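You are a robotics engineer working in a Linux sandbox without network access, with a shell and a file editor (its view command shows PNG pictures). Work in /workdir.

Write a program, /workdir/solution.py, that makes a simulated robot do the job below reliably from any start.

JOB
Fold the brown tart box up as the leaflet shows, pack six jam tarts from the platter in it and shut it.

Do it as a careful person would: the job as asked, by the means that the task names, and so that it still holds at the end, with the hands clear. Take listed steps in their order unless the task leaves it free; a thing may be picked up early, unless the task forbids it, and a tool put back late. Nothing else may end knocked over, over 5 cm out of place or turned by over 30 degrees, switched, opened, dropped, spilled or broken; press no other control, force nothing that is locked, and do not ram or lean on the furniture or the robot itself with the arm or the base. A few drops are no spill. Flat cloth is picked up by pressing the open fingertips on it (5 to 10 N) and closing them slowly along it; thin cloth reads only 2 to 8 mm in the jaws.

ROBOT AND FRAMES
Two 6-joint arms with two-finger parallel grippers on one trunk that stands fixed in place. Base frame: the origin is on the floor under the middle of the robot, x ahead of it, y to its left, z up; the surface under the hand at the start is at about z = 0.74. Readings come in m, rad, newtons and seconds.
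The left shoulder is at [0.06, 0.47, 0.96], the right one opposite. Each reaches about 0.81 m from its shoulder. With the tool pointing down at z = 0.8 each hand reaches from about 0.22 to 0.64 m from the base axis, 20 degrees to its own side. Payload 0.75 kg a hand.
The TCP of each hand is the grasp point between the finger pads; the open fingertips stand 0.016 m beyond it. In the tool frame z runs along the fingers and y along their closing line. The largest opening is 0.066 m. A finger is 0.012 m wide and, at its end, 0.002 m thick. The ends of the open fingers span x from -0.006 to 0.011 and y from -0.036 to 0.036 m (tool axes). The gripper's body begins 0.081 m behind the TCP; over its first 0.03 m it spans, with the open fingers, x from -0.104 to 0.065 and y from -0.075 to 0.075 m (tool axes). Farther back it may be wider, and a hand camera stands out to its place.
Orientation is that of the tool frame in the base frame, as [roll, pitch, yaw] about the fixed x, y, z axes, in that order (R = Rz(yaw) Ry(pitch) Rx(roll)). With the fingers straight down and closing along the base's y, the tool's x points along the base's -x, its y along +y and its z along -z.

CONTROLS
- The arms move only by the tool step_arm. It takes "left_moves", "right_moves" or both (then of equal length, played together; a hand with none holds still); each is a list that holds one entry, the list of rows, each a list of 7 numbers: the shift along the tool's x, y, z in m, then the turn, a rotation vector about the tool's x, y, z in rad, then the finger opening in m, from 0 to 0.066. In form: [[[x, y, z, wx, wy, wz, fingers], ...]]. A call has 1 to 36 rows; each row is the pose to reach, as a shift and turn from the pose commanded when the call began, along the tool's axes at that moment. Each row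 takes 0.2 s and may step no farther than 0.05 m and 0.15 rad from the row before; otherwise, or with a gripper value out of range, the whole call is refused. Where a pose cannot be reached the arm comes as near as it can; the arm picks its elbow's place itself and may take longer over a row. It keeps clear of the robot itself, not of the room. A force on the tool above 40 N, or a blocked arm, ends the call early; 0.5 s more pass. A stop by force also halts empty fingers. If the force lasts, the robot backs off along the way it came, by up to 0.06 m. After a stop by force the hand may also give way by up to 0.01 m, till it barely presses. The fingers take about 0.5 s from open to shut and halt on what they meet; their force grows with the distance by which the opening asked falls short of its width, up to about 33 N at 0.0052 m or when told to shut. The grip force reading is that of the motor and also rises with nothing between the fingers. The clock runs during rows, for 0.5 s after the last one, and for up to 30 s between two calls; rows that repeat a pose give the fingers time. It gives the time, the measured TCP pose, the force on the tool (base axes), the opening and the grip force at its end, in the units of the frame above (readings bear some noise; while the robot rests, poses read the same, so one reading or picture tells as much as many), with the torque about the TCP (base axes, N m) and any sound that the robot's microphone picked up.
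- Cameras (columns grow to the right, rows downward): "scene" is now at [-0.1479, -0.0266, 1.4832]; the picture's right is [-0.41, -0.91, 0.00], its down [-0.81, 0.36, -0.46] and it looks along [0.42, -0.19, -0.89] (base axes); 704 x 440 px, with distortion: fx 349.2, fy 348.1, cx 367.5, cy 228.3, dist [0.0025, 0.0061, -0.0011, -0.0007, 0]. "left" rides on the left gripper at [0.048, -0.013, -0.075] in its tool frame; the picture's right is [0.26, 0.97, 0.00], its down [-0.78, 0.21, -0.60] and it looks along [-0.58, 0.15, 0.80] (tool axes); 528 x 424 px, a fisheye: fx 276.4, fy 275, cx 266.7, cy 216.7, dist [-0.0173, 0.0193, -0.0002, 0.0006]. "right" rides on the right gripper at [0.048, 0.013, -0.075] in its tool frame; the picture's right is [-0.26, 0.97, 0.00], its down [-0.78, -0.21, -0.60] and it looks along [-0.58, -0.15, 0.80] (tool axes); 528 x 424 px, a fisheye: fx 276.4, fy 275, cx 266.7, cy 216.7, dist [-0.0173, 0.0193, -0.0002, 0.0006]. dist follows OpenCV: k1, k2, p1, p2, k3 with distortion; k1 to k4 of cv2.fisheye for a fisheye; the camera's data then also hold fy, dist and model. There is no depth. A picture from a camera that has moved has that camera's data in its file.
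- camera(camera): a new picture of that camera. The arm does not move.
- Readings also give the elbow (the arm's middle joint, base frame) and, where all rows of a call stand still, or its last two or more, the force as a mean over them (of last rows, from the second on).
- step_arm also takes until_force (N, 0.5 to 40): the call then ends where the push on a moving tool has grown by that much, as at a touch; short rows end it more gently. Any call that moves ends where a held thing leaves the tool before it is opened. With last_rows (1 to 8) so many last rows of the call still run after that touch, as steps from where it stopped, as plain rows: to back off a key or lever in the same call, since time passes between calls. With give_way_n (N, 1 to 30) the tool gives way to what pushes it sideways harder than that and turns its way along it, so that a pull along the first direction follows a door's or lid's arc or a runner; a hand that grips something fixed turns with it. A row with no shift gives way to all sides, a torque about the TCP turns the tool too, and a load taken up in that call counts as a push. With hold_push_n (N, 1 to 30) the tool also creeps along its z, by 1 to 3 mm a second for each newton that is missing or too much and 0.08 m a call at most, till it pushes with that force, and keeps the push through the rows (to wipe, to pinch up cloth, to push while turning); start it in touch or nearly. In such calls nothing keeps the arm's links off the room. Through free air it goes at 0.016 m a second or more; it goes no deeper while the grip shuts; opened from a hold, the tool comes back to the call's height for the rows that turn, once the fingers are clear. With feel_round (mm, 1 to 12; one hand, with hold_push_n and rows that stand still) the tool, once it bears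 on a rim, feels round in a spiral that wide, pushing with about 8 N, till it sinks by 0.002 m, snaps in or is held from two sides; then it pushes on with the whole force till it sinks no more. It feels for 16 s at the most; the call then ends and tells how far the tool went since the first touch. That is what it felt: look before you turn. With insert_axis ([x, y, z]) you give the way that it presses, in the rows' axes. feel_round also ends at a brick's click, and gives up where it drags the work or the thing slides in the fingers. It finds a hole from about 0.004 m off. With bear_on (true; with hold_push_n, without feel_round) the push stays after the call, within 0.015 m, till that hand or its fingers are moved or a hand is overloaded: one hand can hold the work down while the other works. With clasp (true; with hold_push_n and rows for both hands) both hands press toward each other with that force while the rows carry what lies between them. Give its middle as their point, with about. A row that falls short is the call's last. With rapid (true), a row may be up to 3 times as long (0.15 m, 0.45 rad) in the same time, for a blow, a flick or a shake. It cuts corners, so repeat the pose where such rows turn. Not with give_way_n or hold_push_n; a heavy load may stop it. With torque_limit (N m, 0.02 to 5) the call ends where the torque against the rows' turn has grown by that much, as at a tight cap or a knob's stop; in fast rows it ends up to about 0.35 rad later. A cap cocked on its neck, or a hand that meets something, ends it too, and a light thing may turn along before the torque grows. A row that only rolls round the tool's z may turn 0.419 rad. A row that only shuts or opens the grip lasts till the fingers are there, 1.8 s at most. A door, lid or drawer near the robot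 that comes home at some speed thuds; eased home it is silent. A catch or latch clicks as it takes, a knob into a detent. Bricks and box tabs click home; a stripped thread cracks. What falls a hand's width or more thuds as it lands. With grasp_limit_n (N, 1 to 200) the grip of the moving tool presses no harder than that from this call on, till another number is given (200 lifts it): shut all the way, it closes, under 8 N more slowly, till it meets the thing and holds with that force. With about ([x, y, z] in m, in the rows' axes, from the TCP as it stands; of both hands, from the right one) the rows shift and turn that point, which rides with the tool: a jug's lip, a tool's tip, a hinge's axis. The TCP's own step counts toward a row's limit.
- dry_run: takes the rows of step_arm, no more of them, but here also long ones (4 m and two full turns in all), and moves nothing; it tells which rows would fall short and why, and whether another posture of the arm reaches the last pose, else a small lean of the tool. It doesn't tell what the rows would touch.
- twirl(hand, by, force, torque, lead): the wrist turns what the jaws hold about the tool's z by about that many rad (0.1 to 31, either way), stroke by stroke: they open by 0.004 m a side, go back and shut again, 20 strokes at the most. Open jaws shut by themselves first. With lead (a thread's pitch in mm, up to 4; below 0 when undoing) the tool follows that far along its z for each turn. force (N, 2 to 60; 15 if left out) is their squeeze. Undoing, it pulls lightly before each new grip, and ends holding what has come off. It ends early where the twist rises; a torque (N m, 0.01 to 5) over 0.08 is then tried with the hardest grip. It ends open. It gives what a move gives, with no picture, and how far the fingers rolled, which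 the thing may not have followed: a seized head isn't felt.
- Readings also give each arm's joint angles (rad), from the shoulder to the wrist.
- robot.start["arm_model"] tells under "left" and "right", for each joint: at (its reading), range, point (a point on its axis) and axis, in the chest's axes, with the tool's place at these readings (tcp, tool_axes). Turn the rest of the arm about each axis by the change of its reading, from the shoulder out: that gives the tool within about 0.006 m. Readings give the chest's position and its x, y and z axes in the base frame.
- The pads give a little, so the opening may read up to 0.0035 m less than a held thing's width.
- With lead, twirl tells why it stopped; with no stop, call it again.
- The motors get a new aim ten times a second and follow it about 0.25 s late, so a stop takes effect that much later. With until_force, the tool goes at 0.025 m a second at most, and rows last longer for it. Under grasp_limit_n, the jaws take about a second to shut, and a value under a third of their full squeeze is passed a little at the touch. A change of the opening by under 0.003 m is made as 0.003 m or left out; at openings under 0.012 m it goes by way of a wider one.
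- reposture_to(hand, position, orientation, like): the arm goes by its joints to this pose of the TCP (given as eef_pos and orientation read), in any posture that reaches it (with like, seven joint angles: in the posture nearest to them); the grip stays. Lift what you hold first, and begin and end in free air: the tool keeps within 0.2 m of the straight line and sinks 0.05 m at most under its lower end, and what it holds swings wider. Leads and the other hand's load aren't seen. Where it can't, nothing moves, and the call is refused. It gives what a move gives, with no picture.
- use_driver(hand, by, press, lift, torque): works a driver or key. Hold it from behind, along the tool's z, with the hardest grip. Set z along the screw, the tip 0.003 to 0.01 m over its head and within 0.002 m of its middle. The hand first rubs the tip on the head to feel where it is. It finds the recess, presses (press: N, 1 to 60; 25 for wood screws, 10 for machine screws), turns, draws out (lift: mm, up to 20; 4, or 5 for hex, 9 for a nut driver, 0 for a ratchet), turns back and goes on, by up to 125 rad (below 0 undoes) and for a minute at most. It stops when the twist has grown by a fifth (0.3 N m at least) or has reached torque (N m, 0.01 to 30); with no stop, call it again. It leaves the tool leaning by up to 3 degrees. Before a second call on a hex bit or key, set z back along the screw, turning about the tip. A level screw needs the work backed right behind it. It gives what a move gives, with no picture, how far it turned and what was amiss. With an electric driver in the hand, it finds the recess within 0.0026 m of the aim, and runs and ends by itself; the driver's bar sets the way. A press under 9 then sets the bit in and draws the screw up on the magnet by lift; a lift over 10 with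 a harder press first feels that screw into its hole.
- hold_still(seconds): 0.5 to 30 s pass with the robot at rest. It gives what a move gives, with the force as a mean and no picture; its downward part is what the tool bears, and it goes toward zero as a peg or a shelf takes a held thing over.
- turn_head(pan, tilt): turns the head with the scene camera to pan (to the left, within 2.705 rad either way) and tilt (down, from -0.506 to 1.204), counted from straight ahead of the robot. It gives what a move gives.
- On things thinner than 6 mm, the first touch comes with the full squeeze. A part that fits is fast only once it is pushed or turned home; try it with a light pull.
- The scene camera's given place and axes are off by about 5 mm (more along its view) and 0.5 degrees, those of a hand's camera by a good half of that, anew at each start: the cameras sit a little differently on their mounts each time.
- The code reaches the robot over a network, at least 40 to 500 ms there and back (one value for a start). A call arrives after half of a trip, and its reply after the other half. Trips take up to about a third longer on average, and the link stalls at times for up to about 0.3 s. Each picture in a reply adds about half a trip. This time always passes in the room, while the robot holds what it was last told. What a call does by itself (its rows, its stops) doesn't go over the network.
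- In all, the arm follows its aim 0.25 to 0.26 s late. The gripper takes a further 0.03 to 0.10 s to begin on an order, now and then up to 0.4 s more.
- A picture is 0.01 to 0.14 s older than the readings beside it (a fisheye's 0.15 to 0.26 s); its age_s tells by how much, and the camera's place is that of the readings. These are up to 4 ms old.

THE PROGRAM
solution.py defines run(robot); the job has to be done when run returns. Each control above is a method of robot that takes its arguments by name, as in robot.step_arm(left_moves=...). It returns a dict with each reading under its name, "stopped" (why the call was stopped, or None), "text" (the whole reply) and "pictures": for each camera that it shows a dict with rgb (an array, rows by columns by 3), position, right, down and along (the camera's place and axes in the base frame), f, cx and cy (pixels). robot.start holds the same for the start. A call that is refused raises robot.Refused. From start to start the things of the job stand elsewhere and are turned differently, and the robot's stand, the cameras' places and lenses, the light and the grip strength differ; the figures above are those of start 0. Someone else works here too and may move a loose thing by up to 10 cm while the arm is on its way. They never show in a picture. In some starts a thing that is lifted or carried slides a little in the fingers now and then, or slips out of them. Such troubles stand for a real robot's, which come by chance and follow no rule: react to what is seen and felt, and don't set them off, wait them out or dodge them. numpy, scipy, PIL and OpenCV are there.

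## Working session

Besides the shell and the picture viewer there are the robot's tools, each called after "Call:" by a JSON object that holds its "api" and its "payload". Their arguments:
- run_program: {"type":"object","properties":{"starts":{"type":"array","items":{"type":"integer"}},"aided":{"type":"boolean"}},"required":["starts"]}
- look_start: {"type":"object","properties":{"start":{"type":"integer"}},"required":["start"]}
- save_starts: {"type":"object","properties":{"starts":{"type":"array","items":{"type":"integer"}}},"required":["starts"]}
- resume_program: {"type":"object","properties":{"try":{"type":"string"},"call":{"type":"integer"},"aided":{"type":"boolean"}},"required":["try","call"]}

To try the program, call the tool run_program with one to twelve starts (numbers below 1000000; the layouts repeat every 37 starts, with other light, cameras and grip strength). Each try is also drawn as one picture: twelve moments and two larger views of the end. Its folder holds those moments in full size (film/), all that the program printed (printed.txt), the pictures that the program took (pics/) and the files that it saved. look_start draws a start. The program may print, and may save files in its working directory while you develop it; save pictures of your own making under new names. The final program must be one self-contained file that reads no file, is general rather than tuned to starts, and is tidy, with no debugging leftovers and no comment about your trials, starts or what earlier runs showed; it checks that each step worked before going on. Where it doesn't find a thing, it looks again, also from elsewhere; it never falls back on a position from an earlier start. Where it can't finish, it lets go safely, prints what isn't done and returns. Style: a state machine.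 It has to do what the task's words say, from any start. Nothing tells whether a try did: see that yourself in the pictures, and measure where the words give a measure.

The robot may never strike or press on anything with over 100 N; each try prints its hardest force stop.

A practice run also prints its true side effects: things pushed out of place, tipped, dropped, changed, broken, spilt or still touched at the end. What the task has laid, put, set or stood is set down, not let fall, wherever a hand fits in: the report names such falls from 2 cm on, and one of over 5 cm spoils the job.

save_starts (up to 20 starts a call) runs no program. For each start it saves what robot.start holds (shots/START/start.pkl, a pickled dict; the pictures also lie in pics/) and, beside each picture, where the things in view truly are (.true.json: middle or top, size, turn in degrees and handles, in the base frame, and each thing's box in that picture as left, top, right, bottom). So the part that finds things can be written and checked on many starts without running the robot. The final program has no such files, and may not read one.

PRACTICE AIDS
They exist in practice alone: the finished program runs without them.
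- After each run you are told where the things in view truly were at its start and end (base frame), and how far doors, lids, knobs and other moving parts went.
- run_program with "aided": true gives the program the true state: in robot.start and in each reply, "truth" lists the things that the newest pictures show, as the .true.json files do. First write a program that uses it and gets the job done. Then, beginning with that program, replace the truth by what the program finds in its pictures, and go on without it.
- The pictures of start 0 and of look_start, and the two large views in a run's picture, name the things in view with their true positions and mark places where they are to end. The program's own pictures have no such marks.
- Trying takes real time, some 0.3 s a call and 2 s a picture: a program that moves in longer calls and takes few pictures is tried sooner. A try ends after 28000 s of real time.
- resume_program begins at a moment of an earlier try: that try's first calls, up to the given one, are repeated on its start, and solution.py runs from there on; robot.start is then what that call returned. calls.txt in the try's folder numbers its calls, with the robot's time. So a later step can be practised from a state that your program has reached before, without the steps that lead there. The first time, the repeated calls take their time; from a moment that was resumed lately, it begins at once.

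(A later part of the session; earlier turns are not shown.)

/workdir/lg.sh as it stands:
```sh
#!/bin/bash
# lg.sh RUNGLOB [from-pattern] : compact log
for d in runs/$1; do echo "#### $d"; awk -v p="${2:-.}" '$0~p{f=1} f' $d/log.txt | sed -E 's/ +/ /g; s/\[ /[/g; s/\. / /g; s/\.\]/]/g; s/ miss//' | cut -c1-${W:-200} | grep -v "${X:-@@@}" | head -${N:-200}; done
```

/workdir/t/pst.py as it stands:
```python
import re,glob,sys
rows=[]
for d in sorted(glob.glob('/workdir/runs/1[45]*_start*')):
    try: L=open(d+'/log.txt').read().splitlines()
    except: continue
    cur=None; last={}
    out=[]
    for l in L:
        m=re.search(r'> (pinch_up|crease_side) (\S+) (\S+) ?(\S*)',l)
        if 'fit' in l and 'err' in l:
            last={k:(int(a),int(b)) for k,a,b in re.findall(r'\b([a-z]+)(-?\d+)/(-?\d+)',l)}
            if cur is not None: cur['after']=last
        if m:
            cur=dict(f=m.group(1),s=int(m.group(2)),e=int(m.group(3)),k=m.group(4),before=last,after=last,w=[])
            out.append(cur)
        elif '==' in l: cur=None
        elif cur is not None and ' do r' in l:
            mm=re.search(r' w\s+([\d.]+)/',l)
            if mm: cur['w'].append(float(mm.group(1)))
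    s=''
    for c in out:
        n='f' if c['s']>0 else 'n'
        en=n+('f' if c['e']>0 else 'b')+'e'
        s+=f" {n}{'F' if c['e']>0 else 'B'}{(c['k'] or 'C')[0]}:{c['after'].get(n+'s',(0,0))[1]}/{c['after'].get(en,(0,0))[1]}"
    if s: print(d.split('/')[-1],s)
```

```bash
cd /workdir; cat src/b_box.py
```

```text
# ---------------------------------------------------------------- the box
# Box frame: origin in the middle of the floor panel, halfway through the card;
# y points to the front wall, z up.  "Far" is the +x side, "near" the -x side.

HALF_CARD = 1.5 * MM
SIDE_X, EAR_Y, FRONT_Y, TOP_Y, INNER_Y = 96.5, 98.2, 101.7, 144.7, 151.5
BACK_Y, LID_Y, FLAP_Y, WING_X = -101.6, -145.0, -338.5, 91.8
SIDES = {1: "far", -1: "near"}


class Hull:
    """The convex hull of an outline."""

    def __init__(self, outline):
        corners = cv2.convexHull(outline.astype(np.float32))[:, 0].astype(float)
        self.inward = unit(np.roll(corners, -1, 0) - corners)[:, ::-1] * [-1, 1]
        self.offset = (corners * self.inward).sum(1)

    def depth(self, points):
        """How far 2-D points lie within it."""
        return (points @ self.inward.T - self.offset).min(-1)


class Panel:
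    """A stiff piece of the blank.  The outline is in mm, as it lies flat."""

    def __init__(self, parent, pivot, axis, outline, creases):
        self.parent = parent
        self.pivot = np.array([*pivot, 0.0]) * MM
        self.axis = np.array([*axis, 0.0])
        self.outline = np.array(outline, float) * MM
        self.creases = creases          # sides of the outline that are not cut edges
        self.hull = Hull(self.outline)


def make_panels():
    def both(half):
        return half + [(-x, y) for x, y in reversed(half)]

    panels = {
        "floor": Panel(None, (0, 0), (1, 0), both([(SIDE_X, FRONT_Y), (SIDE_X, BACK_Y)]), (0, 1, 2, 3)),
        "front": Panel("floor", (0, FRONT_Y), (1, 0), both([(98.5, TOP_Y), (98.5, FRONT_Y)]), (1, 3)),
        "top": Panel("front", (0, TOP_Y), (1, 0), both([(94, INNER_Y), (94, TOP_Y)]), (1, 3)),
        "inner": Panel("top", (0, INNER_Y), (1, 0), both(
            [(37, 192.8), (39, 195.8), (67, 195.8), (69, 192.8), (91.3, 192.8), (94, INNER_Y)]), (5,)),
        "back": Panel("floor", (0, BACK_Y), (-1, 0), both([(SIDE_X, BACK_Y), (SIDE_X, LID_Y)]), (1, 3)),
        "lid": Panel("back", (0, LID_Y), (-1, 0), both([(WING_X, LID_Y), (WING_X, FLAP_Y)]), (0, 1, 2, 3)),
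        "flap": Panel("lid", (0, FLAP_Y), (-1, 0), both([(87.6, FLAP_Y), (75.6, -373.8)]), (3,)),
    }
    for s, name in SIDES.items():
        def half(parent, pivot, axis, outline, creases):
            return Panel(parent, (s * pivot[0], pivot[1]), axis, [(s * x, y) for x, y in outline], creases)

        side = name + " side"
        panels[side] = half("floor", (SIDE_X, 0), (0, -s), [
            (SIDE_X, EAR_Y), (140, EAR_Y), (140, -EAR_Y), (SIDE_X, -EAR_Y)], (0, 2, 3))
        panels[name + " front ear"] = half(side, (119, EAR_Y), (1, 0), [
            (100, EAR_Y), (100, 154.3), (128, 154.3), (138.1, 134.3), (138.1, EAR_Y)], (4,))
        panels[name + " back ear"] = half(side, (119, -EAR_Y), (-1, 0), [
            (100, -EAR_Y), (100, -149.6), (128, -149.6), (138.1, -129.4), (138.1, -EAR_Y)], (4,))
        panels[name + " wing"] = half("lid", (WING_X, -240), (0, -s), [
            (WING_X, -151), (102.4, -154.5), (111.9, -162.9), (127.3, -189), (127.3, -318.7),
            (WING_X, -333)], (5,))
    return panels


PANELS = make_panels()
NAMES = list(PANELS)
FOLDS = NAMES[1:]
SLOTS = [np.array([(s * 35, 92.8), (s * 71.5, 92.8), (s * 71.5, 97.2), (s * 35, 97.2)]) * MM for s in (1, -1)]


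def table_frame(place):
    """The origin and axes of a thing that lies on the table at (x, y, yaw)."""
    return np.array([place[0], place[1], TABLE_Z]), rot_z(place[2])


def panel_poses(frame, angles):
    """For each panel the (R, t) that takes its flat coordinates to the base frame; angles are in degrees."""
    poses = {"floor": (frame[1], frame[0] + HALF_CARD * EZ)}
    for name in FOLDS:
        panel = PANELS[name]
        r, t = poses[panel.parent]
        turn = rot(panel.axis * angles.get(name, 0.0) * DEG)
        poses[name] = (r @ turn, t + r @ (panel.pivot - turn @ panel.pivot))
    return poses


def carried_by(fold):
    """The panels that turn with a fold."""
    names = [fold]
    for name in FOLDS:
        names += [name] * (PANELS[name].parent in names)
    return names


def sample_edges():
    """Points along all edges: panel, edge number, fold (0 on a cut edge), flat position and outward normal."""
    rings = [(name, p.outline, p.creases, 1) for name, p in PANELS.items()]
    rings += [("floor", slot, (), -1) for slot in SLOTS]
    rows, edge = [], 0
    for name, outline, creases, sense in rings:
        following = np.roll(outline, -1, 0)
        sense *= np.sign((outline[:, 0] * following[:, 1] - outline[:, 1] * following[:, 0]).sum())
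        folds = [fold for fold in FOLDS if name in (fold, PANELS[fold].parent)]
        for i, (a, b) in enumerate(zip(outline, following)):
            length, middle = np.linalg.norm(b - a), np.r_[(a + b) / 2, 0]
            if length < 4.2 * MM:
                continue
            fold = min(folds, key=lambda f: abs(cross(PANELS[f].axis, middle - PANELS[f].pivot)[2]))
            normal = sense * unit(b - a)[::-1] * [1, -1]
            count = max(1, int(length / ((9 if i in creases else 5) * MM)))
            rows += [(NAMES.index(name), edge, NAMES.index(fold) * (i in creases),
                      *(a + (b - a) * (k + 0.5) / count), 0, *normal, 0) for k in range(count)]
            edge += 1
    rows = np.array(rows)
    return (*rows[:, :3].T.astype(int), rows[:, 3:6], rows[:, 6:9])


EDGE_PANEL, EDGE_NUMBER, EDGE_FOLD, EDGE_POINT, EDGE_NORMAL = sample_edges()


def first_hit(poses, eye, directions):
    """For rays from the eye, the distance to the nearest panel's face."""
    best = np.full(len(directions), np.inf)
    for name, (r, t) in poses.items():
        start, d = (eye - t) @ r, directions @ r
        reach = (np.sign(start[2]) * HALF_CARD - start[2]) / (d[:, 2] + 1e-12)
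        hit = (reach > 0) & (reach < best) & (PANELS[name].hull.depth(start[:2] + d[:, :2] * reach[:, None]) > 0)
        best[hit] = reach[hit]
    return best
```

```bash
cd /workdir; sed -i "s#runs/1\[45\]\*_start\*#runs/15[1-9]_start*#" t/pst.py; python t/pst.py | tail -62
```

```text
151_start15  fBe:0/20 fBl:10/19 fBw:26/19 fBw:35/19 fBC:71/5 nBe:0/19 nBl:18/19 nBw:32/19 nBw:44/19 nBC:71/6
151_start16  fBe:0/20 fBl:11/19 fBw:26/19 fBw:36/19 fBC:71/6 nBe:0/21 nBl:14/20 nBw:31/20 nBw:43/20 nBC:70/9
151_start17  nBe:0/19 nBl:0/18 nBl:13/16 nBw:30/16 nBw:41/16 nBC:41/8 nBC:41/7 nBC:41/7 nBC:41/7 nBC:41/6 nBC:41/6 nBC:66/6 fBe:0/20 nBC:74/6
151_start18  fBe:0/20 fBl:16/20 fBw:30/20 fBC:70/7 nBe:0/19 nBl:8/15 nBl:19/15 nBw:35/15 nBC:66/6
151_start2  nBe:0/14 nBl:16/15 nBw:28/15 nBw:39/15 nBC:67/8 fBe:0/0 fBe:0/20 fBl:11/19 fBw:24/19 fBw:34/19 fBC:70/7
151_start20  fBe:0/21 fBl:16/21 fBw:32/21 fBC:70/8 nBe:0/21 nBl:15/21 nBw:32/21 nBw:42/21 nBC:65/9
151_start21  fBe:0/21 fBl:16/21 fBw:30/21 fBC:70/8 nBe:0/21 nBl:18/20 nBw:33/20 nBC:70/9
151_start22  nBe:0/21 nBl:14/21 nBw:31/21 nBw:49/21 nBC:70/10 fBe:0/21 fBl:5/20 fBl:18/21 fBw:33/21 fBC:71/7
151_start33  fBe:0/18 fBl:14/21 fBw:27/21 fBw:36/21 fBC:72/6 nBe:0/20 nBl:16/20 nBw:31/20 nBC:70/8
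151_start5  nBe:0/21 nBl:15/21 nBw:32/21 nBC:70/8 fBe:0/20 fBl:5/19 fBl:14/21 fBw:28/21 fBw:36/21 fBC:71/5
151_start6  nBe:0/21 nBl:21/20 nBw:34/20 nBC:70/9 fBe:0/20 fBl:16/21 fBw:32/21 fBC:70/7
151_start8  nBe:0/20 nBl:0/20 nBl:18/20 nBw:33/20 nBC:35/8 nBC:69/8 fBe:0/21 fBl:12/21 fBw:29/21 fBC:32/10 fBC:70/8
152_start0  fFe:0/13 fFl:6/17 fFl:12/13 fFw:26/13 fFw:36/13 fFC:71/8 nBe:0/20 nBl:13/20 nBw:29/20 nBw:40/20 nBC:40/6 nBC:65/6
152_start17  nBe:0/21 nBl:15/20 nBw:31/20 nBw:47/20 nBC:71/10 fBe:0/21 fBl:0/20 fBl:9/20 fBw:9/20 fBw:24/20 fBw:33/20 fBC:70/5
152_start23  nBe:0/21 nBl:0/20 nBl:18/20 nBw:35/20 nBC:69/9 fBe:0/20 fBl:11/21 fBw:28/21 fBw:40/21 fBC:71/7
152_start24  nBe:0/20 nBl:19/20 nBw:35/20 nBw:52/19 nBC:71/10 fBe:0/21 fBl:6/20 fBl:18/21 fBw:32/21 fBC:71/7
152_start25  fBe:0/20 fBl:13/22 fBw:27/22 fBw:34/22 fBC:71/4 nBC:0/1 nBe:0/20 nBl:0/19 nBl:4/19 nBl:19/20 nBw:34/20 nBC:39/9 nBC:40/8 nBC:70/5
152_start28  nBe:0/20 nBl:16/19 nBw:30/19 nBw:45/19 nBC:69/7 fBe:0/20 fBl:13/16 fBw:28/16 fBw:39/16 fBC:70/7
152_start29  fBe:0/19 fBl:17/19 fBw:31/19 fBC:70/7 nBe:0/21 nBl:18/20 nBw:33/20 nBC:70/8
152_start31  fBe:0/21 fBl:8/19 fBl:19/22 fBw:30/22 fBC:71/8 nBe:0/20 nBl:16/20 nBw:34/20 nBC:67/10
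152_start32  fBe:0/20 fBl:5/19 fBl:6/18 fBl:15/20 fBw:30/20 fBC:70/8 nBe:0/20 nBl:15/19 nBw:31/19 nBC:70/8
152_start33  fBe:0/20 fBl:8/18 fBw:24/18 fBw:32/18 fBC:71/7 nBe:0/21 nBl:13/21 nBw:31/21 nBw:40/21 nBC:40/6 nBC:70/7
152_start5  nBe:0/20 nBl:15/20 nBw:32/20 nBC:70/8 fBe:0/20 fBl:2/19 fBl:13/21 fBw:28/21 fBw:36/21 fBC:71/7
155_start26  nBe:0/19 nBl:15/18 nBw:31/18 nBC:71/8 fBe:0/21 fBl:14/22 fBw:30/22 fBC:71/6
155_start33  fBe:0/20 fBl:15/20 fBw:30/20 fBC:71/7 nBe:0/21 nBl:15/20 nBw:31/20 nBw:42/20 nBC:68/9
155_start35  nBe:0/20 nBl:12/20 nBl:30/20 nBw:42/20 nBC:42/9 nBC:71/8 fBe:0/20 fBl:14/21 fBw:31/21 fBC:71/6
155_start36  fBe:0/22 fBl:12/19 fBw:12/19 fBw:28/19 fBw:37/19 fBC:70/7 nBe:0/13 nBl:5/17 nBl:25/18 nBw:38/18 nBC:67/6
155_start37  fFe:0/19 fFl:0/18 fFl:0/18 fFl:0/17 fFl:3/18 fFl:5/18 fFl:14/13 fFw:22/13 fFw:32/14 fFC:70/6 nFe:0/19 nFl:0/19 nFl:0/18 nFl:6/18 nFl:24/19 nFw:36/19
155_start49  fBe:0/13 fBl:5/15 fBl:5/14 fBl:12/15 fBw:26/15 fBw:35/15 fBC:71/6 nBe:0/19 nBl:14/18 nBw:30/18 nBw:41/18 nBC:72/9
155_start50  nBe:0/19 nBl:13/20 nBw:29/19 nBw:40/19 nBC:40/5 nBC:66/5 fBe:0/20 nBC:71/5 fBl:6/19 fBl:8/19 fBl:12/20 fBw:26/20 fBw:34/20 fBC:71/5
155_start56  nBe:0/20 nBl:13/20 nBw:30/20 nBw:50/20 nBC:72/8 fBe:0/21 fBl:8/21 fBl:15/23 fBw:29/23 fBw:38/23 fBC:40/12 fBC:42/6 fBC:70/6
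155_start59  nBe:0/20 nBl:16/20 nBw:31/20 nBw:41/20 nBC:41/9 nBC:41/9 nBC:41/6 nBC:41/6 nBC:41/6 nBC:41/6 nBC:66/6 nBC:71/6 fBe:0/18 fBl:0/18 fBl:0/18 fBl:0/18
155_start67  nBe:0/20 nBl:17/20 nBw:31/20 nBw:42/20 nBC:70/8 fBe:0/21 fBl:17/21 fBw:32/21 fBC:70/6
155_start68  fBe:0/20 fBl:10/17 fBw:24/17 fBw:34/17 fBC:71/8 nBe:0/19 nBl:15/19 nBw:31/19 nBw:52/18 nBC:72/8
155_start69  fBe:0/20 fBl:12/18 fBw:28/18 fBw:37/18 fBC:71/6 nBe:0/21 nBl:16/21 nBw:33/21 nBC:70/7
```

```bash
cd /workdir; cat > lgu.sh <<'EOF'
#!/bin/bash
# like lg.sh, with repeated fits merged (last of a group kept)
N=5000 ./lg.sh "$1" "${2:-.}" | awk '{ if ($3=="fit") { keep=$0; next } if (keep!="") {print keep; keep=""} print }' | head -${M:-120}
EOF
chmod +x lgu.sh; W=200 M=62 ./lgu.sh "155_start59" "crease_side"; W=200 M=40 ./lgu.sh "151_start17" "crease_side"
```

```text
#### runs/155_start59
 115 152.3 > crease_side -1 -1
 118 155.4 fit sr [100 87] at [400.3 -208.6 8.9] err [9.3 3.4 -0.1] ns37/41 nbe20/20
 119 157.4 do r crease_side 1899 [-0.4 -1.7 -0.6] w 49.1/49 sq 0 F [1 -0 1]
 121 161.1 do r clamp 1373 [0.8 0.3 -0.3] w 7.8/0 sq 4 F [-1 1 -2]
 122 162.5 do r clamp 1375 [1.2 0.4 -0.1] w 7.8/0 sq 4 F [-1 0 -2]
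 123 164.9 do r let_go 1386 [0.9 0.6 0.7] w 25.7/26 sq 0 F [-1 0 -2]
 125 164.9 fit sr [100 94] at [420.9 -208.2 8.9] err [8.9 2.8 -0.1] ns40/41 nbe10/9
 125 164.9 == raise_sides
 125 164.9 > move_box [405.9 -208.2 155.5]
 128 167.8 fit sr [100 89] at [420.8 -208.3 8.9] err [8.8 2.7 -0.1] ns40/41 nbe9/9
 129 170.0 do r slide_box 1713 [-0.5 -1.3 -1 ] w 59.7/60 sq 0 F [1 0 2]
 134 175.7 do r slide_box 1715 [-1.5 1 -0 ] w 60.5/60 sq 2 F [6 -0 9]
 135 178.0 do r lift_off 1390 [-2.3 2.3 1.1] w 59.7/60 sq 0 F [0 0 -2]
 137 178.0 fit sr [99 85] at [406.5 -208 9.9] err [8.5 3 -0.1] fbe23/0* ns39/41 nbe9/9
 137 178.0 > crease_side -1 -1
 140 181.1 fit sr [100 90] at [406.8 -208.2 9.8] err [8.8 2.8 -0.2] ns39/41 nbe9/9
 141 183.2 do r crease_side 1899 [-2.5 -1.6 -1.9] w 48.0/48 sq 0 F [-1 -0 1]
 146 189.9 do r clamp 1373 [0 0 0.5] w 6.6/0 sq 4 F [-1 1 -2]
 147 191.3 do r clamp 1375 [0.3 0.1 0.8] w 6.6/0 sq 4 F [-1 0 -2]
 148 193.8 do r let_go 1386 [0.1 -0.5 0.7] w 25.7/26 sq 0 F [-0 0 -2]
 150 193.8 fit sr [100 92] at [428 -204.8 8.2] err [9 2.2 0.2] ns41/41 nbe9/9
 150 193.8 == raise_sides
 150 193.8 > move_box [398 -204.8 143.2]
 153 196.7 fit sr [100 89] at [428.3 -204.7 8.2] err [9.3 2.3 0.2] ns40/41 nbe9/9
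 154 198.8 do r slide_box 1713 [-1.4 -0.5 -1 ] w 59.7/60 sq 0 F [-1 0 1]
 157 202.9 do r slide_box 1715 [-0.1 -1 -0.1] w 60.5/60 sq 2 F [6 -1 10]
 158 205.1 do r lift_off 1390 [-0.8 0.6 -0.2] w 59.7/60 sq 0 F [0 -0 -2]
 160 205.1 fit sr [100 84] at [403 -203.2 9.6] err [9 2.8 -0.4] fbe32/0* ns40/41 nbe9/9
 160 205.1 > crease_side -1 -1
 163 208.2 fit sr [100 89] at [403 -203.1 9.5] err [9 2.9 -0.5] ns40/41 nbe9/9
 164 210.3 do r crease_side 1899 [-0 -1.9 -2 ] w 48.0/47 sq 0 F [1 0 2]
 166 213.9 do r clamp 1373 [0.2 1.4 0.8] w 7.0/0 sq 4 F [-1 1 -2]
 167 215.4 do r clamp 1375 [0.8 1.4 1.1] w 7.0/0 sq 4 F [-1 0 -2]
 168 217.8 do r let_go 1386 [0.2 -0.2 0.7] w 25.7/26 sq 0 F [-0 0 -2]
 170 217.8 fit sr [100 91] at [423 -201.5 9.4] err [9 2.5 -0.6] ns41/41 nbe7/6
 170 217.8 == raise_sides
 170 217.8 > move_box [393 -201.5 163.3]
 173 220.6 fit sr [100 88] at [423.1 -201.2 9.4] err [9.1 2.8 -0.6] ns40/41 nbe7/6
 174 222.8 do r slide_box 1713 [-0.6 -0 -2 ] w 60.1/60 sq 0 F [1 0 1]
 179 228.9 do r slide_box 1715 [-2.1 -0.9 0 ] w 60.5/60 sq 2 F [7 -1 8]
 180 231.2 do r lift_off 1390 [-0.9 1.6 2.2] w 60.1/60 sq 0 F [0 -0 -2]
 182 231.2 fit sr [100 89] at [394.4 -201.1 10.9] err [8.4 2.9 -0.1] ns40/41 nbe7/6
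 182 231.2 > crease_side -1 -1
 185 234.5 fit sr [100 88] at [394.6 -201.5 10.8] err [8.6 2.5 -0.2] ns40/41 nbe7/6
 186 236.7 do r crease_side 1899 [-1 0.5 -0.1] w 48.0/47 sq 0 F [0 1 2]
 188 240.3 do r clamp 1373 [1 -0.5 0.2] w 7.0/0 sq 3 F [-1 1 -2]
 189 241.8 do r clamp 1375 [1.4 -0.4 0.4] w 7.0/0 sq 4 F [-1 0 -2]
 190 244.2 do r let_go 1386 [0.1 -0.6 -0.8] w 25.7/26 sq 0 F [-0 0 -2]
 192 244.2 fit sr [100 95] at [414.6 -199.8 10.9] err [8.6 2.2 -0.1] ns40/41 nbe7/6
 192 244.2 == raise_sides
 192 244.2 > move_box [399.6 -199.8 191.1]
 195 247.4 fit sr [100 88] at [414.5 -199.7 11 ] err [8.5 2.3 -0 ] ns40/41 nbe7/6
 196 249.6 do r slide_box 1713 [-1.7 -1.4 -1 ] w 60.1/60 sq 0 F [2 0 0]
 200 254.4 do r slide_box 1715 [0.7 -0.5 -0 ] w 60.5/60 sq 2 F [6 -1 10]
 201 256.6 do r lift_off 1390 [-0.9 2 -0.8] w 60.1/60 sq 0 F [0 -0 -2]
 203 256.6 fit sr [100 84] at [401.2 -199.3 11.8] err [8.2 2.7 -0.2] fbe21/0* ns40/41 nbe7/6
 203 256.6 > crease_side -1 -1
 206 259.9 fit sr [100 88] at [401.2 -199.4 11.7] err [8.2 2.6 -0.3] ns40/41 nbe7/6
 207 262.1 do r crease_side 1899 [0.7 -0.7 -2 ] w 46.8/47 sq 0 F [-0 1 3]
 212 268.9 do r clamp 1373 [0.9 1.2 1.8] w 7.4/0 sq 4 F [-1 0 -2]
 213 270.3 do r clamp 1375 [1.3 1.2 2 ] w 7.4/0 sq 5 F [-1 0 -2]
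#### runs/151_start17
 116 154.4 > crease_side -1 -1
 119 157.9 fit sr [100 95] at [443.4 -101.8 -0.7] err [4.4 4.2 -0.7] ns39/40 nbe17/16
 120 160.0 do r crease_side 1881 [-2.7 -4.4 -2.4] w 47.3/48 sq 0 F [-4 -3 12]
 125 166.5 do r crease_side 1883 [0.6 0.6 0.3] w 7.8/0 sq 3 F [-1 -0 -2]
 126 168.9 do r let_go 1372 [1.7 0.2 -0.7] w 25.7/26 sq 0 F [-0 -0 -2]
 128 168.9 fit sr [100 96] at [464.7 -99.7 -3 ] err [2.7 4.3 0 ] ns41/41 nbe8/8
 128 168.9 == raise_sides
 128 168.9 > move_box [434.7 -114.7 -52.2]
 131 172.1 fit sr [100 88] at [464.8 -99.8 -3 ] err [2.8 4.2 -0 ] ns41/41 nbe8/8
 132 174.4 do r slide_box 1699 [-0.2 -2.2 0.2] w 59.8/60 sq 0 F [1 1 2]
 136 179.3 do r slide_box 1701 [-1.2 -0.5 -0.2] w 60.1/60 sq 1 F [6 5 9]
 137 181.5 do r lift_off 1376 [-2 0.2 -0 ] w 59.8/60 sq 0 F [0 0 -2]
 139 181.5 fit sr [100 93] at [439.8 -112.3 -2 ] err [2.8 3.7 0 ] ns40/40 nbe8/8
 139 181.5 > crease_side -1 -1
 142 184.3 fit sr [100 97] at [440 -112.3 -2 ] err [3 3.7 -0 ] ns40/40 nbe8/8
 143 186.3 do r crease_side 1881 [-0.3 -2.7 -0.8] w 47.6/47 sq 0 F [-0 -1 2]
 148 192.9 do r crease_side 1883 [-0.3 0 -0.8] w 7.3/0 sq 4 F [-1 0 -2]
 149 195.2 do r let_go 1372 [-1.4 -1.2 -0.9] w 26.3/26 sq 0 F [-1 0 -2]
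 151 195.2 fit sr [100 95] at [458.9 -113.8 -2.5] err [2.9 4.2 -0.5] ns40/41 nbe7/7
 151 195.2 == raise_sides
 151 195.2 > move_box [443.9 -113.8 -43 ]
 154 198.7 fit sr [100 83] at [458.8 -113.9 -2.4] err [2.8 4.1 -0.4] ns40/41 nbe7/7
 155 201.6 do r slide_box 1699 [0.7 -1.4 -4.4] w 60.3/60 sq 0 F [0 0 1]
 159 206.1 do r slide_box 1701 [-0.6 -0.2 -0.2] w 60.8/60 sq 2 F [7 2 8]
 160 208.3 do r lift_off 1376 [-1.9 -0.6 1.1] w 60.3/60 sq 0 F [-0 -0 -2]
 162 208.3 fit sr [100 90] at [445.6 -114.2 -1.6] err [3.6 3.8 0.4] ns39/40 nbe7/7
 162 208.3 > crease_side -1 -1
 165 211.7 fit sr [100 94] at [445.6 -114.1 -1.7] err [3.6 3.9 0.3] ns40/40 nbe7/7
 166 213.7 do r crease_side 1881 [-1.3 -2.2 -2 ] w 47.3/48 sq 0 F [-1 -1 2]
 170 219.2 do r crease_side 1883 [0.2 0.2 0.4] w 8.3/0 sq 3 F [-1 0 -2]
 171 221.6 do r let_go 1372 [0.1 -0.1 -0.4] w 26.3/26 sq 0 F [-0 -0 -2]
 173 221.6 fit sr [100 95] at [464.1 -114.3 -3 ] err [3.1 4.7 0 ] ns41/41 nbe7/7
 173 221.6 == raise_sides
 173 221.6 > move_box [449.1 -114.3 -51.7]
 176 224.9 fit sr [100 85] at [464.3 -114.3 -2.9] err [3.3 4.7 0.1] ns41/41 nbe7/7
 177 227.1 do r slide_box 1699 [-0.1 -1.6 -0.3] w 60.3/60 sq 0 F [1 1 -0]
 182 232.8 do r slide_box 1701 [0.1 -1.9 -0.2] w 59.3/60 sq 0 F [8 2 12]
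 183 235.0 do r lift_off 1376 [-0.4 1.9 -4.7] w 60.3/60 sq 0 F [0 -1 -2]
 185 235.0 fit sr [100 88] at [450.8 -114.3 -2.4] err [2.8 3.7 -0.4] ns40/40 nbe7/7
```

```bash
cd /workdir; ls runs/155_start59 | head -20; sed -n '118,124p' runs/155_start59/calls.txt | cut -c1-700; grep -h -A9 "> crease_side" runs/155_start{26,33,35,67,68,69,49}/log.txt | grep "clamp" | cut -c1-150
```

```text
calls.txt
ck
film
film.png
log.txt
pics
printed.txt
rec
solution.py
118 155.7 s camera
119 157.4 s step_arm
120 158.4 s step_arm
121 161.1 s step_arm
122 162.5 s step_arm
123 164.9 s step_arm
124 165.0 s camera
  87  140.2     do r clamp 1373 miss [4.4 3.7 4.3] w 2.3/0 sq 33 F [-0.  0.  1.]
 152  249.3     do r clamp 1373 miss [5.3 0.6 6.1] w 6.3/0 sq 24 F [5. 1. 2.]
 153  250.8     do r clamp 1375 miss [5.  0.6 6.2] w 6.3/0 sq 22 F [5. 1. 3.]
  75  129.1     do r clamp 1373 miss [2.9 0.9 3.6] w 4.8/0 sq 21 F [ 1. -2.  8.]
  76  130.7     do r clamp 1375 miss [2.4 0.8 3.8] w 4.8/0 sq 21 F [ 1. -1.  8.]
 245  457.4     do r clamp 1373 miss [-0.7 -2.4 -0.3] w 3.4/0 sq 15 F [-2. -0. -2.]
  83  118.7     do r clamp 1373 miss [-0.5 -1.6  1. ] w 8.3/0 sq 3 F [-1. -0. -2.]
  84  120.1     do r clamp 1375 miss [-0.2 -1.4  1.3] w 8.3/0 sq 4 F [-1. -0. -2.]
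  96  133.9     do r clamp 1373 miss [ 0.2 -1.4 -1. ] w 3.0/0 sq 14 F [-1. -0. -2.]
 168  240.4     do r clamp 1373 miss [1.6 0.4 5.1] w 3.6/0 sq 28 F [4. 1. 2.]
  87  129.9     do r clamp 1373 miss [ 1.  -1.   0.9] w 2.6/0 sq 22 F [-1.  0. -2.]
 152  238.5     do r clamp 1373 miss [ 0.8 -0.1  3.4] w 4.0/0 sq 22 F [4. 1. 1.]
  86  178.4     do r clamp 1373 miss [ 0.4 -0.4  1.8] w 2.3/0 sq 32 F [ 2.  2. -0.]
 172  335.8     do r clamp 1373 miss [-0.2 -0.5  0.5] w 2.3/0 sq 33 F [-1.  0. -2.]
  82  132.2     do r clamp 1373 miss [1.3 0.8 5. ] w 3.0/0 sq 30 F [ 1. -0. 10.]
 153  237.7     do r clamp 1373 miss [0.  1.  0.5] w 4.2/0 sq 9 F [-0.  0. -2.]
 154  239.1     do r clamp 1375 miss [1.9 1.6 1.9] w 2.2/0 sq 30 F [-0.  0. -1.]
 122  204.5     do r clamp 1373 miss [-0.6  0.8  4. ] w 2.4/0 sq 33 F [ 0. -0.  7.]
 200  335.4     do r clamp 1373 miss [ 1.5 -0.4  0.3] w 2.2/0 sq 33 F [-1.  0. -2.]
```

```bash
cd /workdir; ls dev; cat dev/har.py | head -150
```

```text
__pycache__
ba.py
ba2.py
base.py
cam.py
dbg.py
dry.py
ed.py
ex.py
fallback_146.py
feas.py
fit0.py
har.py
kin.py
last.sh
lib.py
mont.py
ops.py
ops2.py
ops3.py
ops4.py
p1_geometry.py
p2_box.py
p3_vision.py
p4_motion.py
p5_room.py
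p6_work.py
p7_scene.py
v
x1.py
x20.py
x21.py
"""Practice harness: logs, records pictures, saves and restores checkpoints."""
import os,sys,pickle,glob,time,traceback,zlib
import sol
from sol import *
np.set_printoptions(precision=1,suppress=True,linewidth=220)
TN={'left side':'far side','right side':'near side','left front ear':'far front ear','right front ear':'near front ear','left back ear':'far back ear','right back ear':'near back ear','front wall':'front','wall top':'top','inner wall':'inner','back wall':'back','lid':'lid','lid flap':'flap','left lid wing':'far wing','right lid wing':'near wing'}
def short(f): return ''.join(w[0] for w in f.split()) if ' ' in f else f[:3]
LOG=None
def log(*a):
    print('%4d %6.1f'%(SPY.n,SPY.clock),*a,file=LOG,flush=True)
class Spy:
    def __init__(s,robot,n=0):
        s._r=robot;s.n=n;s.start=robot.start;s.Refused=robot.Refused;s.truth={};s.fresh={};s.tarts=[];s.datas={};s.note(robot.start)
    def note(s,r):
        s.last=r;s.clock=r.get('clock',getattr(s,'clock',0))
        if r.get('pictures') and r.get('truth'):
            for t in r['truth']:
                k=t['name'].replace('brown tart box ','');s.truth[k]=t;s.fresh[k]=t
            s.tarts=[t['centre'] for t in r['truth'] if t['name']=='jam tart']
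    def __getattr__(s,k):
        f=getattr(s._r,k)
        def g(**a):
            try: r=f(**a)
            except s.Refused as e: s.n+=1;log('   REFUSED',k,e);raise
            s.n+=1;s.note(r)
            if k=='camera': s.datas[a['camera']]=r['pictures'][a['camera']]
            ex=[l[:160] for l in r['text'].split('\n') if any(w in l for w in('sound','click','thud','stopped','reach','heard'))]
            if ex: log('   !',k,ex)
            return r
        return g
def truth_now():
    T={TN[k]:t['now'] for k,t in SPY.fresh.items() if k in TN};b=SPY.fresh.get('brown tart box')
    return T,None if b is None else np.array([*b['centre'][:2],wrap(b['yaw']-180,360)*DEG,b['tilt']])
def T(tag='',cams=('scene','right','left'),need=('top','inner','front')):
    SPY.fresh={}
    for c in cams:
        SPY.camera(camera=c);A,b=truth_now()
        if all(k in A for k in need): break
    log('  TRUE',tag,' '.join(short(f)+'%.0f'%v for f,v in A.items()),'' if b is None else b/[MM,MM,DEG,1]);return A
def patch():
    opic=Rig.picture
    def picture(self,camera):
        p=opic(self,camera);d=dict(SPY.datas[camera]);d.pop('rgb')
        p.rec=dict(camera=camera,data=d,n=SPY.n,joints=p.joints,tool=None if camera=='scene' else self.arms[camera].tool_reading,palette=self.palettes[camera],width=None if camera=='scene' else self.arms[camera].width,tarts=SPY.tarts)
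        pickle.dump(p.rec,open('rec/p%04d.pkl'%SPY.n,'wb'));return p
    Rig.picture=picture
    ofit=Fit.__init__
    def fit(self,e,pictures):
        before=e.angles;p0=e.place;ofit(self,e,pictures);T,b=truth_now();A=e.angles
        pickle.dump(dict(prior=self.prior,x=e.x,cov=e.cov,pics=[p.rec['n'] for p in pictures],T=T,box=b),open('rec/f%04d_%d.pkl'%(SPY.n,len(glob.glob('rec/f%04d*'%SPY.n))),'wb'))
        s=' '.join(short(f)+'%.0f'%A[f]+('/%.0f'%T[f] if f in T else '')+('*' if f in T and abs(T[f]-A[f])>5 else '') for f in FOLDS if abs(A[f])>2.5 or abs(T.get(f,0))>2.5)
        log('  fit',''.join(p.camera[0] for p in pictures),(self.agreement()*100).round(),'at',e.place/[MM,MM,DEG],'err',None if b is None else (e.place-b[:3])/[MM,MM,DEG],'TILT %.0f'%b[3] if b is not None and b[3] else '',s)
    Fit.__init__=fit
    olook=Scene.look
    def look(self,*a,**k): SPY.fresh={};return olook(self,*a,**k)
    Scene.look=look
    odo=Work.do
    def do(self,holds,*a,**k):
        try: return odo(self,holds,*a,**k)
        finally:
            f=[f for f in traceback.extract_stack()[:-1] if f.name not in('do','carry','arrive')][-1]
            log('    do',self.hand[0],f.name,f.lineno,'miss',self.fingertip()-self.last.middle,'w %.1f/%.0f'%(self.width,self.last.grip),'sq %.0f'%self.arm.squeeze,'F',(self.frame[1].T@self.arm.force).round())
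    Work.do=do
    def logged(name):
        f=getattr(sol,name)
        def g(*a,**k):
            log(' >',name,*[x for x in a if isinstance(x,(int,float,str))],*[x*1000 for x in a if isinstance(x,np.ndarray)]);r=f(*a,**k)
            if isinstance(r,(bool,int,np.ndarray)): log(' <',name,r*1000 if isinstance(r,np.ndarray) else r,*([np.array(min(SPY.tarts,key=lambda t:np.linalg.norm(t-r)))*1000] if name=='spot_tart' and SPY.tarts else []))
            return r
        setattr(sol,name,g)
    for name in 'push_aside move_box calibrate pinch_up crease_side sweep_ear hold_box_down squeeze_ear break_front_crease curl_inner_wall break_back_crease roll_front_wall latch_front_wall fold_by_grip hem_wing swing_lid_over tuck_flap press_lid_home move_tart spot_tart'.split():
        if hasattr(sol,name): logged(name)
    sol.print=lambda *a:(log('PRINT',*a),print(*a))
def key(r): return '%.1f_%08x'%(r['clock'],zlib.crc32(repr([list(r[h+'_joint angles']) for h in HANDS]).encode()))
def stages():
    S={k:v for k,v in vars(sol).items() if isinstance(v,Stage)}
    for k,d in vars(sol).items():
        if isinstance(d,dict) and k!='__builtins__': S.update({'%s%s'%(k,j):v for j,v in d.items() if isinstance(v,Stage)})
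    return S
def save(job):
    sc=job.scene;stage=sc.stage;sc.stage=next((k for k,v in stages().items() if v is stage),None);sc.rig.robot=None
    try: pickle.dump((SPY.n,job),open('ck/%04d_%.1f_%s.pkl'%(SPY.n,SPY.clock,job.state.__name__),'wb'))
    finally: sc.stage=stage;sc.rig.robot=SPY
def rebuild(d,now):
    n=max(int(l.split()[0]) for l in open(d+'/log.txt') if l.split()[2:3]==['=='] and float(l.split()[1])<now+0.2)
    _,job=pickle.load(open(sorted(glob.glob(d+'/ck/*.pkl'))[0],'rb'));sc=job.scene;sc.rig.robot=SPY;SPY.n=n
    f=pickle.load(open([f for f in sorted(glob.glob(d+'/rec/f*.pkl')) if int(os.path.basename(f)[1:5])<=n][-1],'rb'))
    e=sc.estimate;e.x,e.cov=f['x'],f['cov'];e.last_seen=e.angles;sc.rig.take(SPY.start)
    for h in HANDS: sc.rig.arms[h].restart();sc.rig.arms[h].grip=sc.rig.arms[h].width
    for h in HANDS: sc.rig.reposture(h,PARK[h])
    sc.see_things(sc.rig.picture('scene'));sc.look();job.state=close_front;log('rebuilt',d,n);return job
def main(robot,until=None,hook=None,source='*'):
    global SPY,LOG
    os.makedirs('ck',exist_ok=True);os.makedirs('rec',exist_ok=True);LOG=open('log.txt','w');SPY=Spy(robot);patch()
    if robot.start['clock']>0:
        start=os.getcwd().split('_start')[-1]
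        now=robot.start['clock'];files=[f for f in sorted(glob.glob('/workdir/runs/%s_start%s/ck/*.pkl'%(source,start))) if -0.2<now-float(os.path.basename(f).split('_')[1])<4]
        if files:
            files.sort(key=lambda f:(f.split('/')[3],float(os.path.basename(f).split('_')[1]),os.path.getmtime(f)))
            SPY.n,job=pickle.load(open(files[-1],'rb'));sc=job.scene;sc.rig.robot=SPY;sc.stage=stages().get(sc.stage);log('resumed',files[-1],now)
        else: job=rebuild('/workdir/runs/136_start'+start,now)
        job.runs={s:0 for s in STATES_OF_JOB}
    else: job=Job(SPY)
    if hook: hook(job)
    while job.state:
        save(job);log('==',job.state.__name__)
        if until and until(job): log('stopped by harness');return
        try: job.step()
        except Exception: log(traceback.format_exc());raise
    log('END')
```

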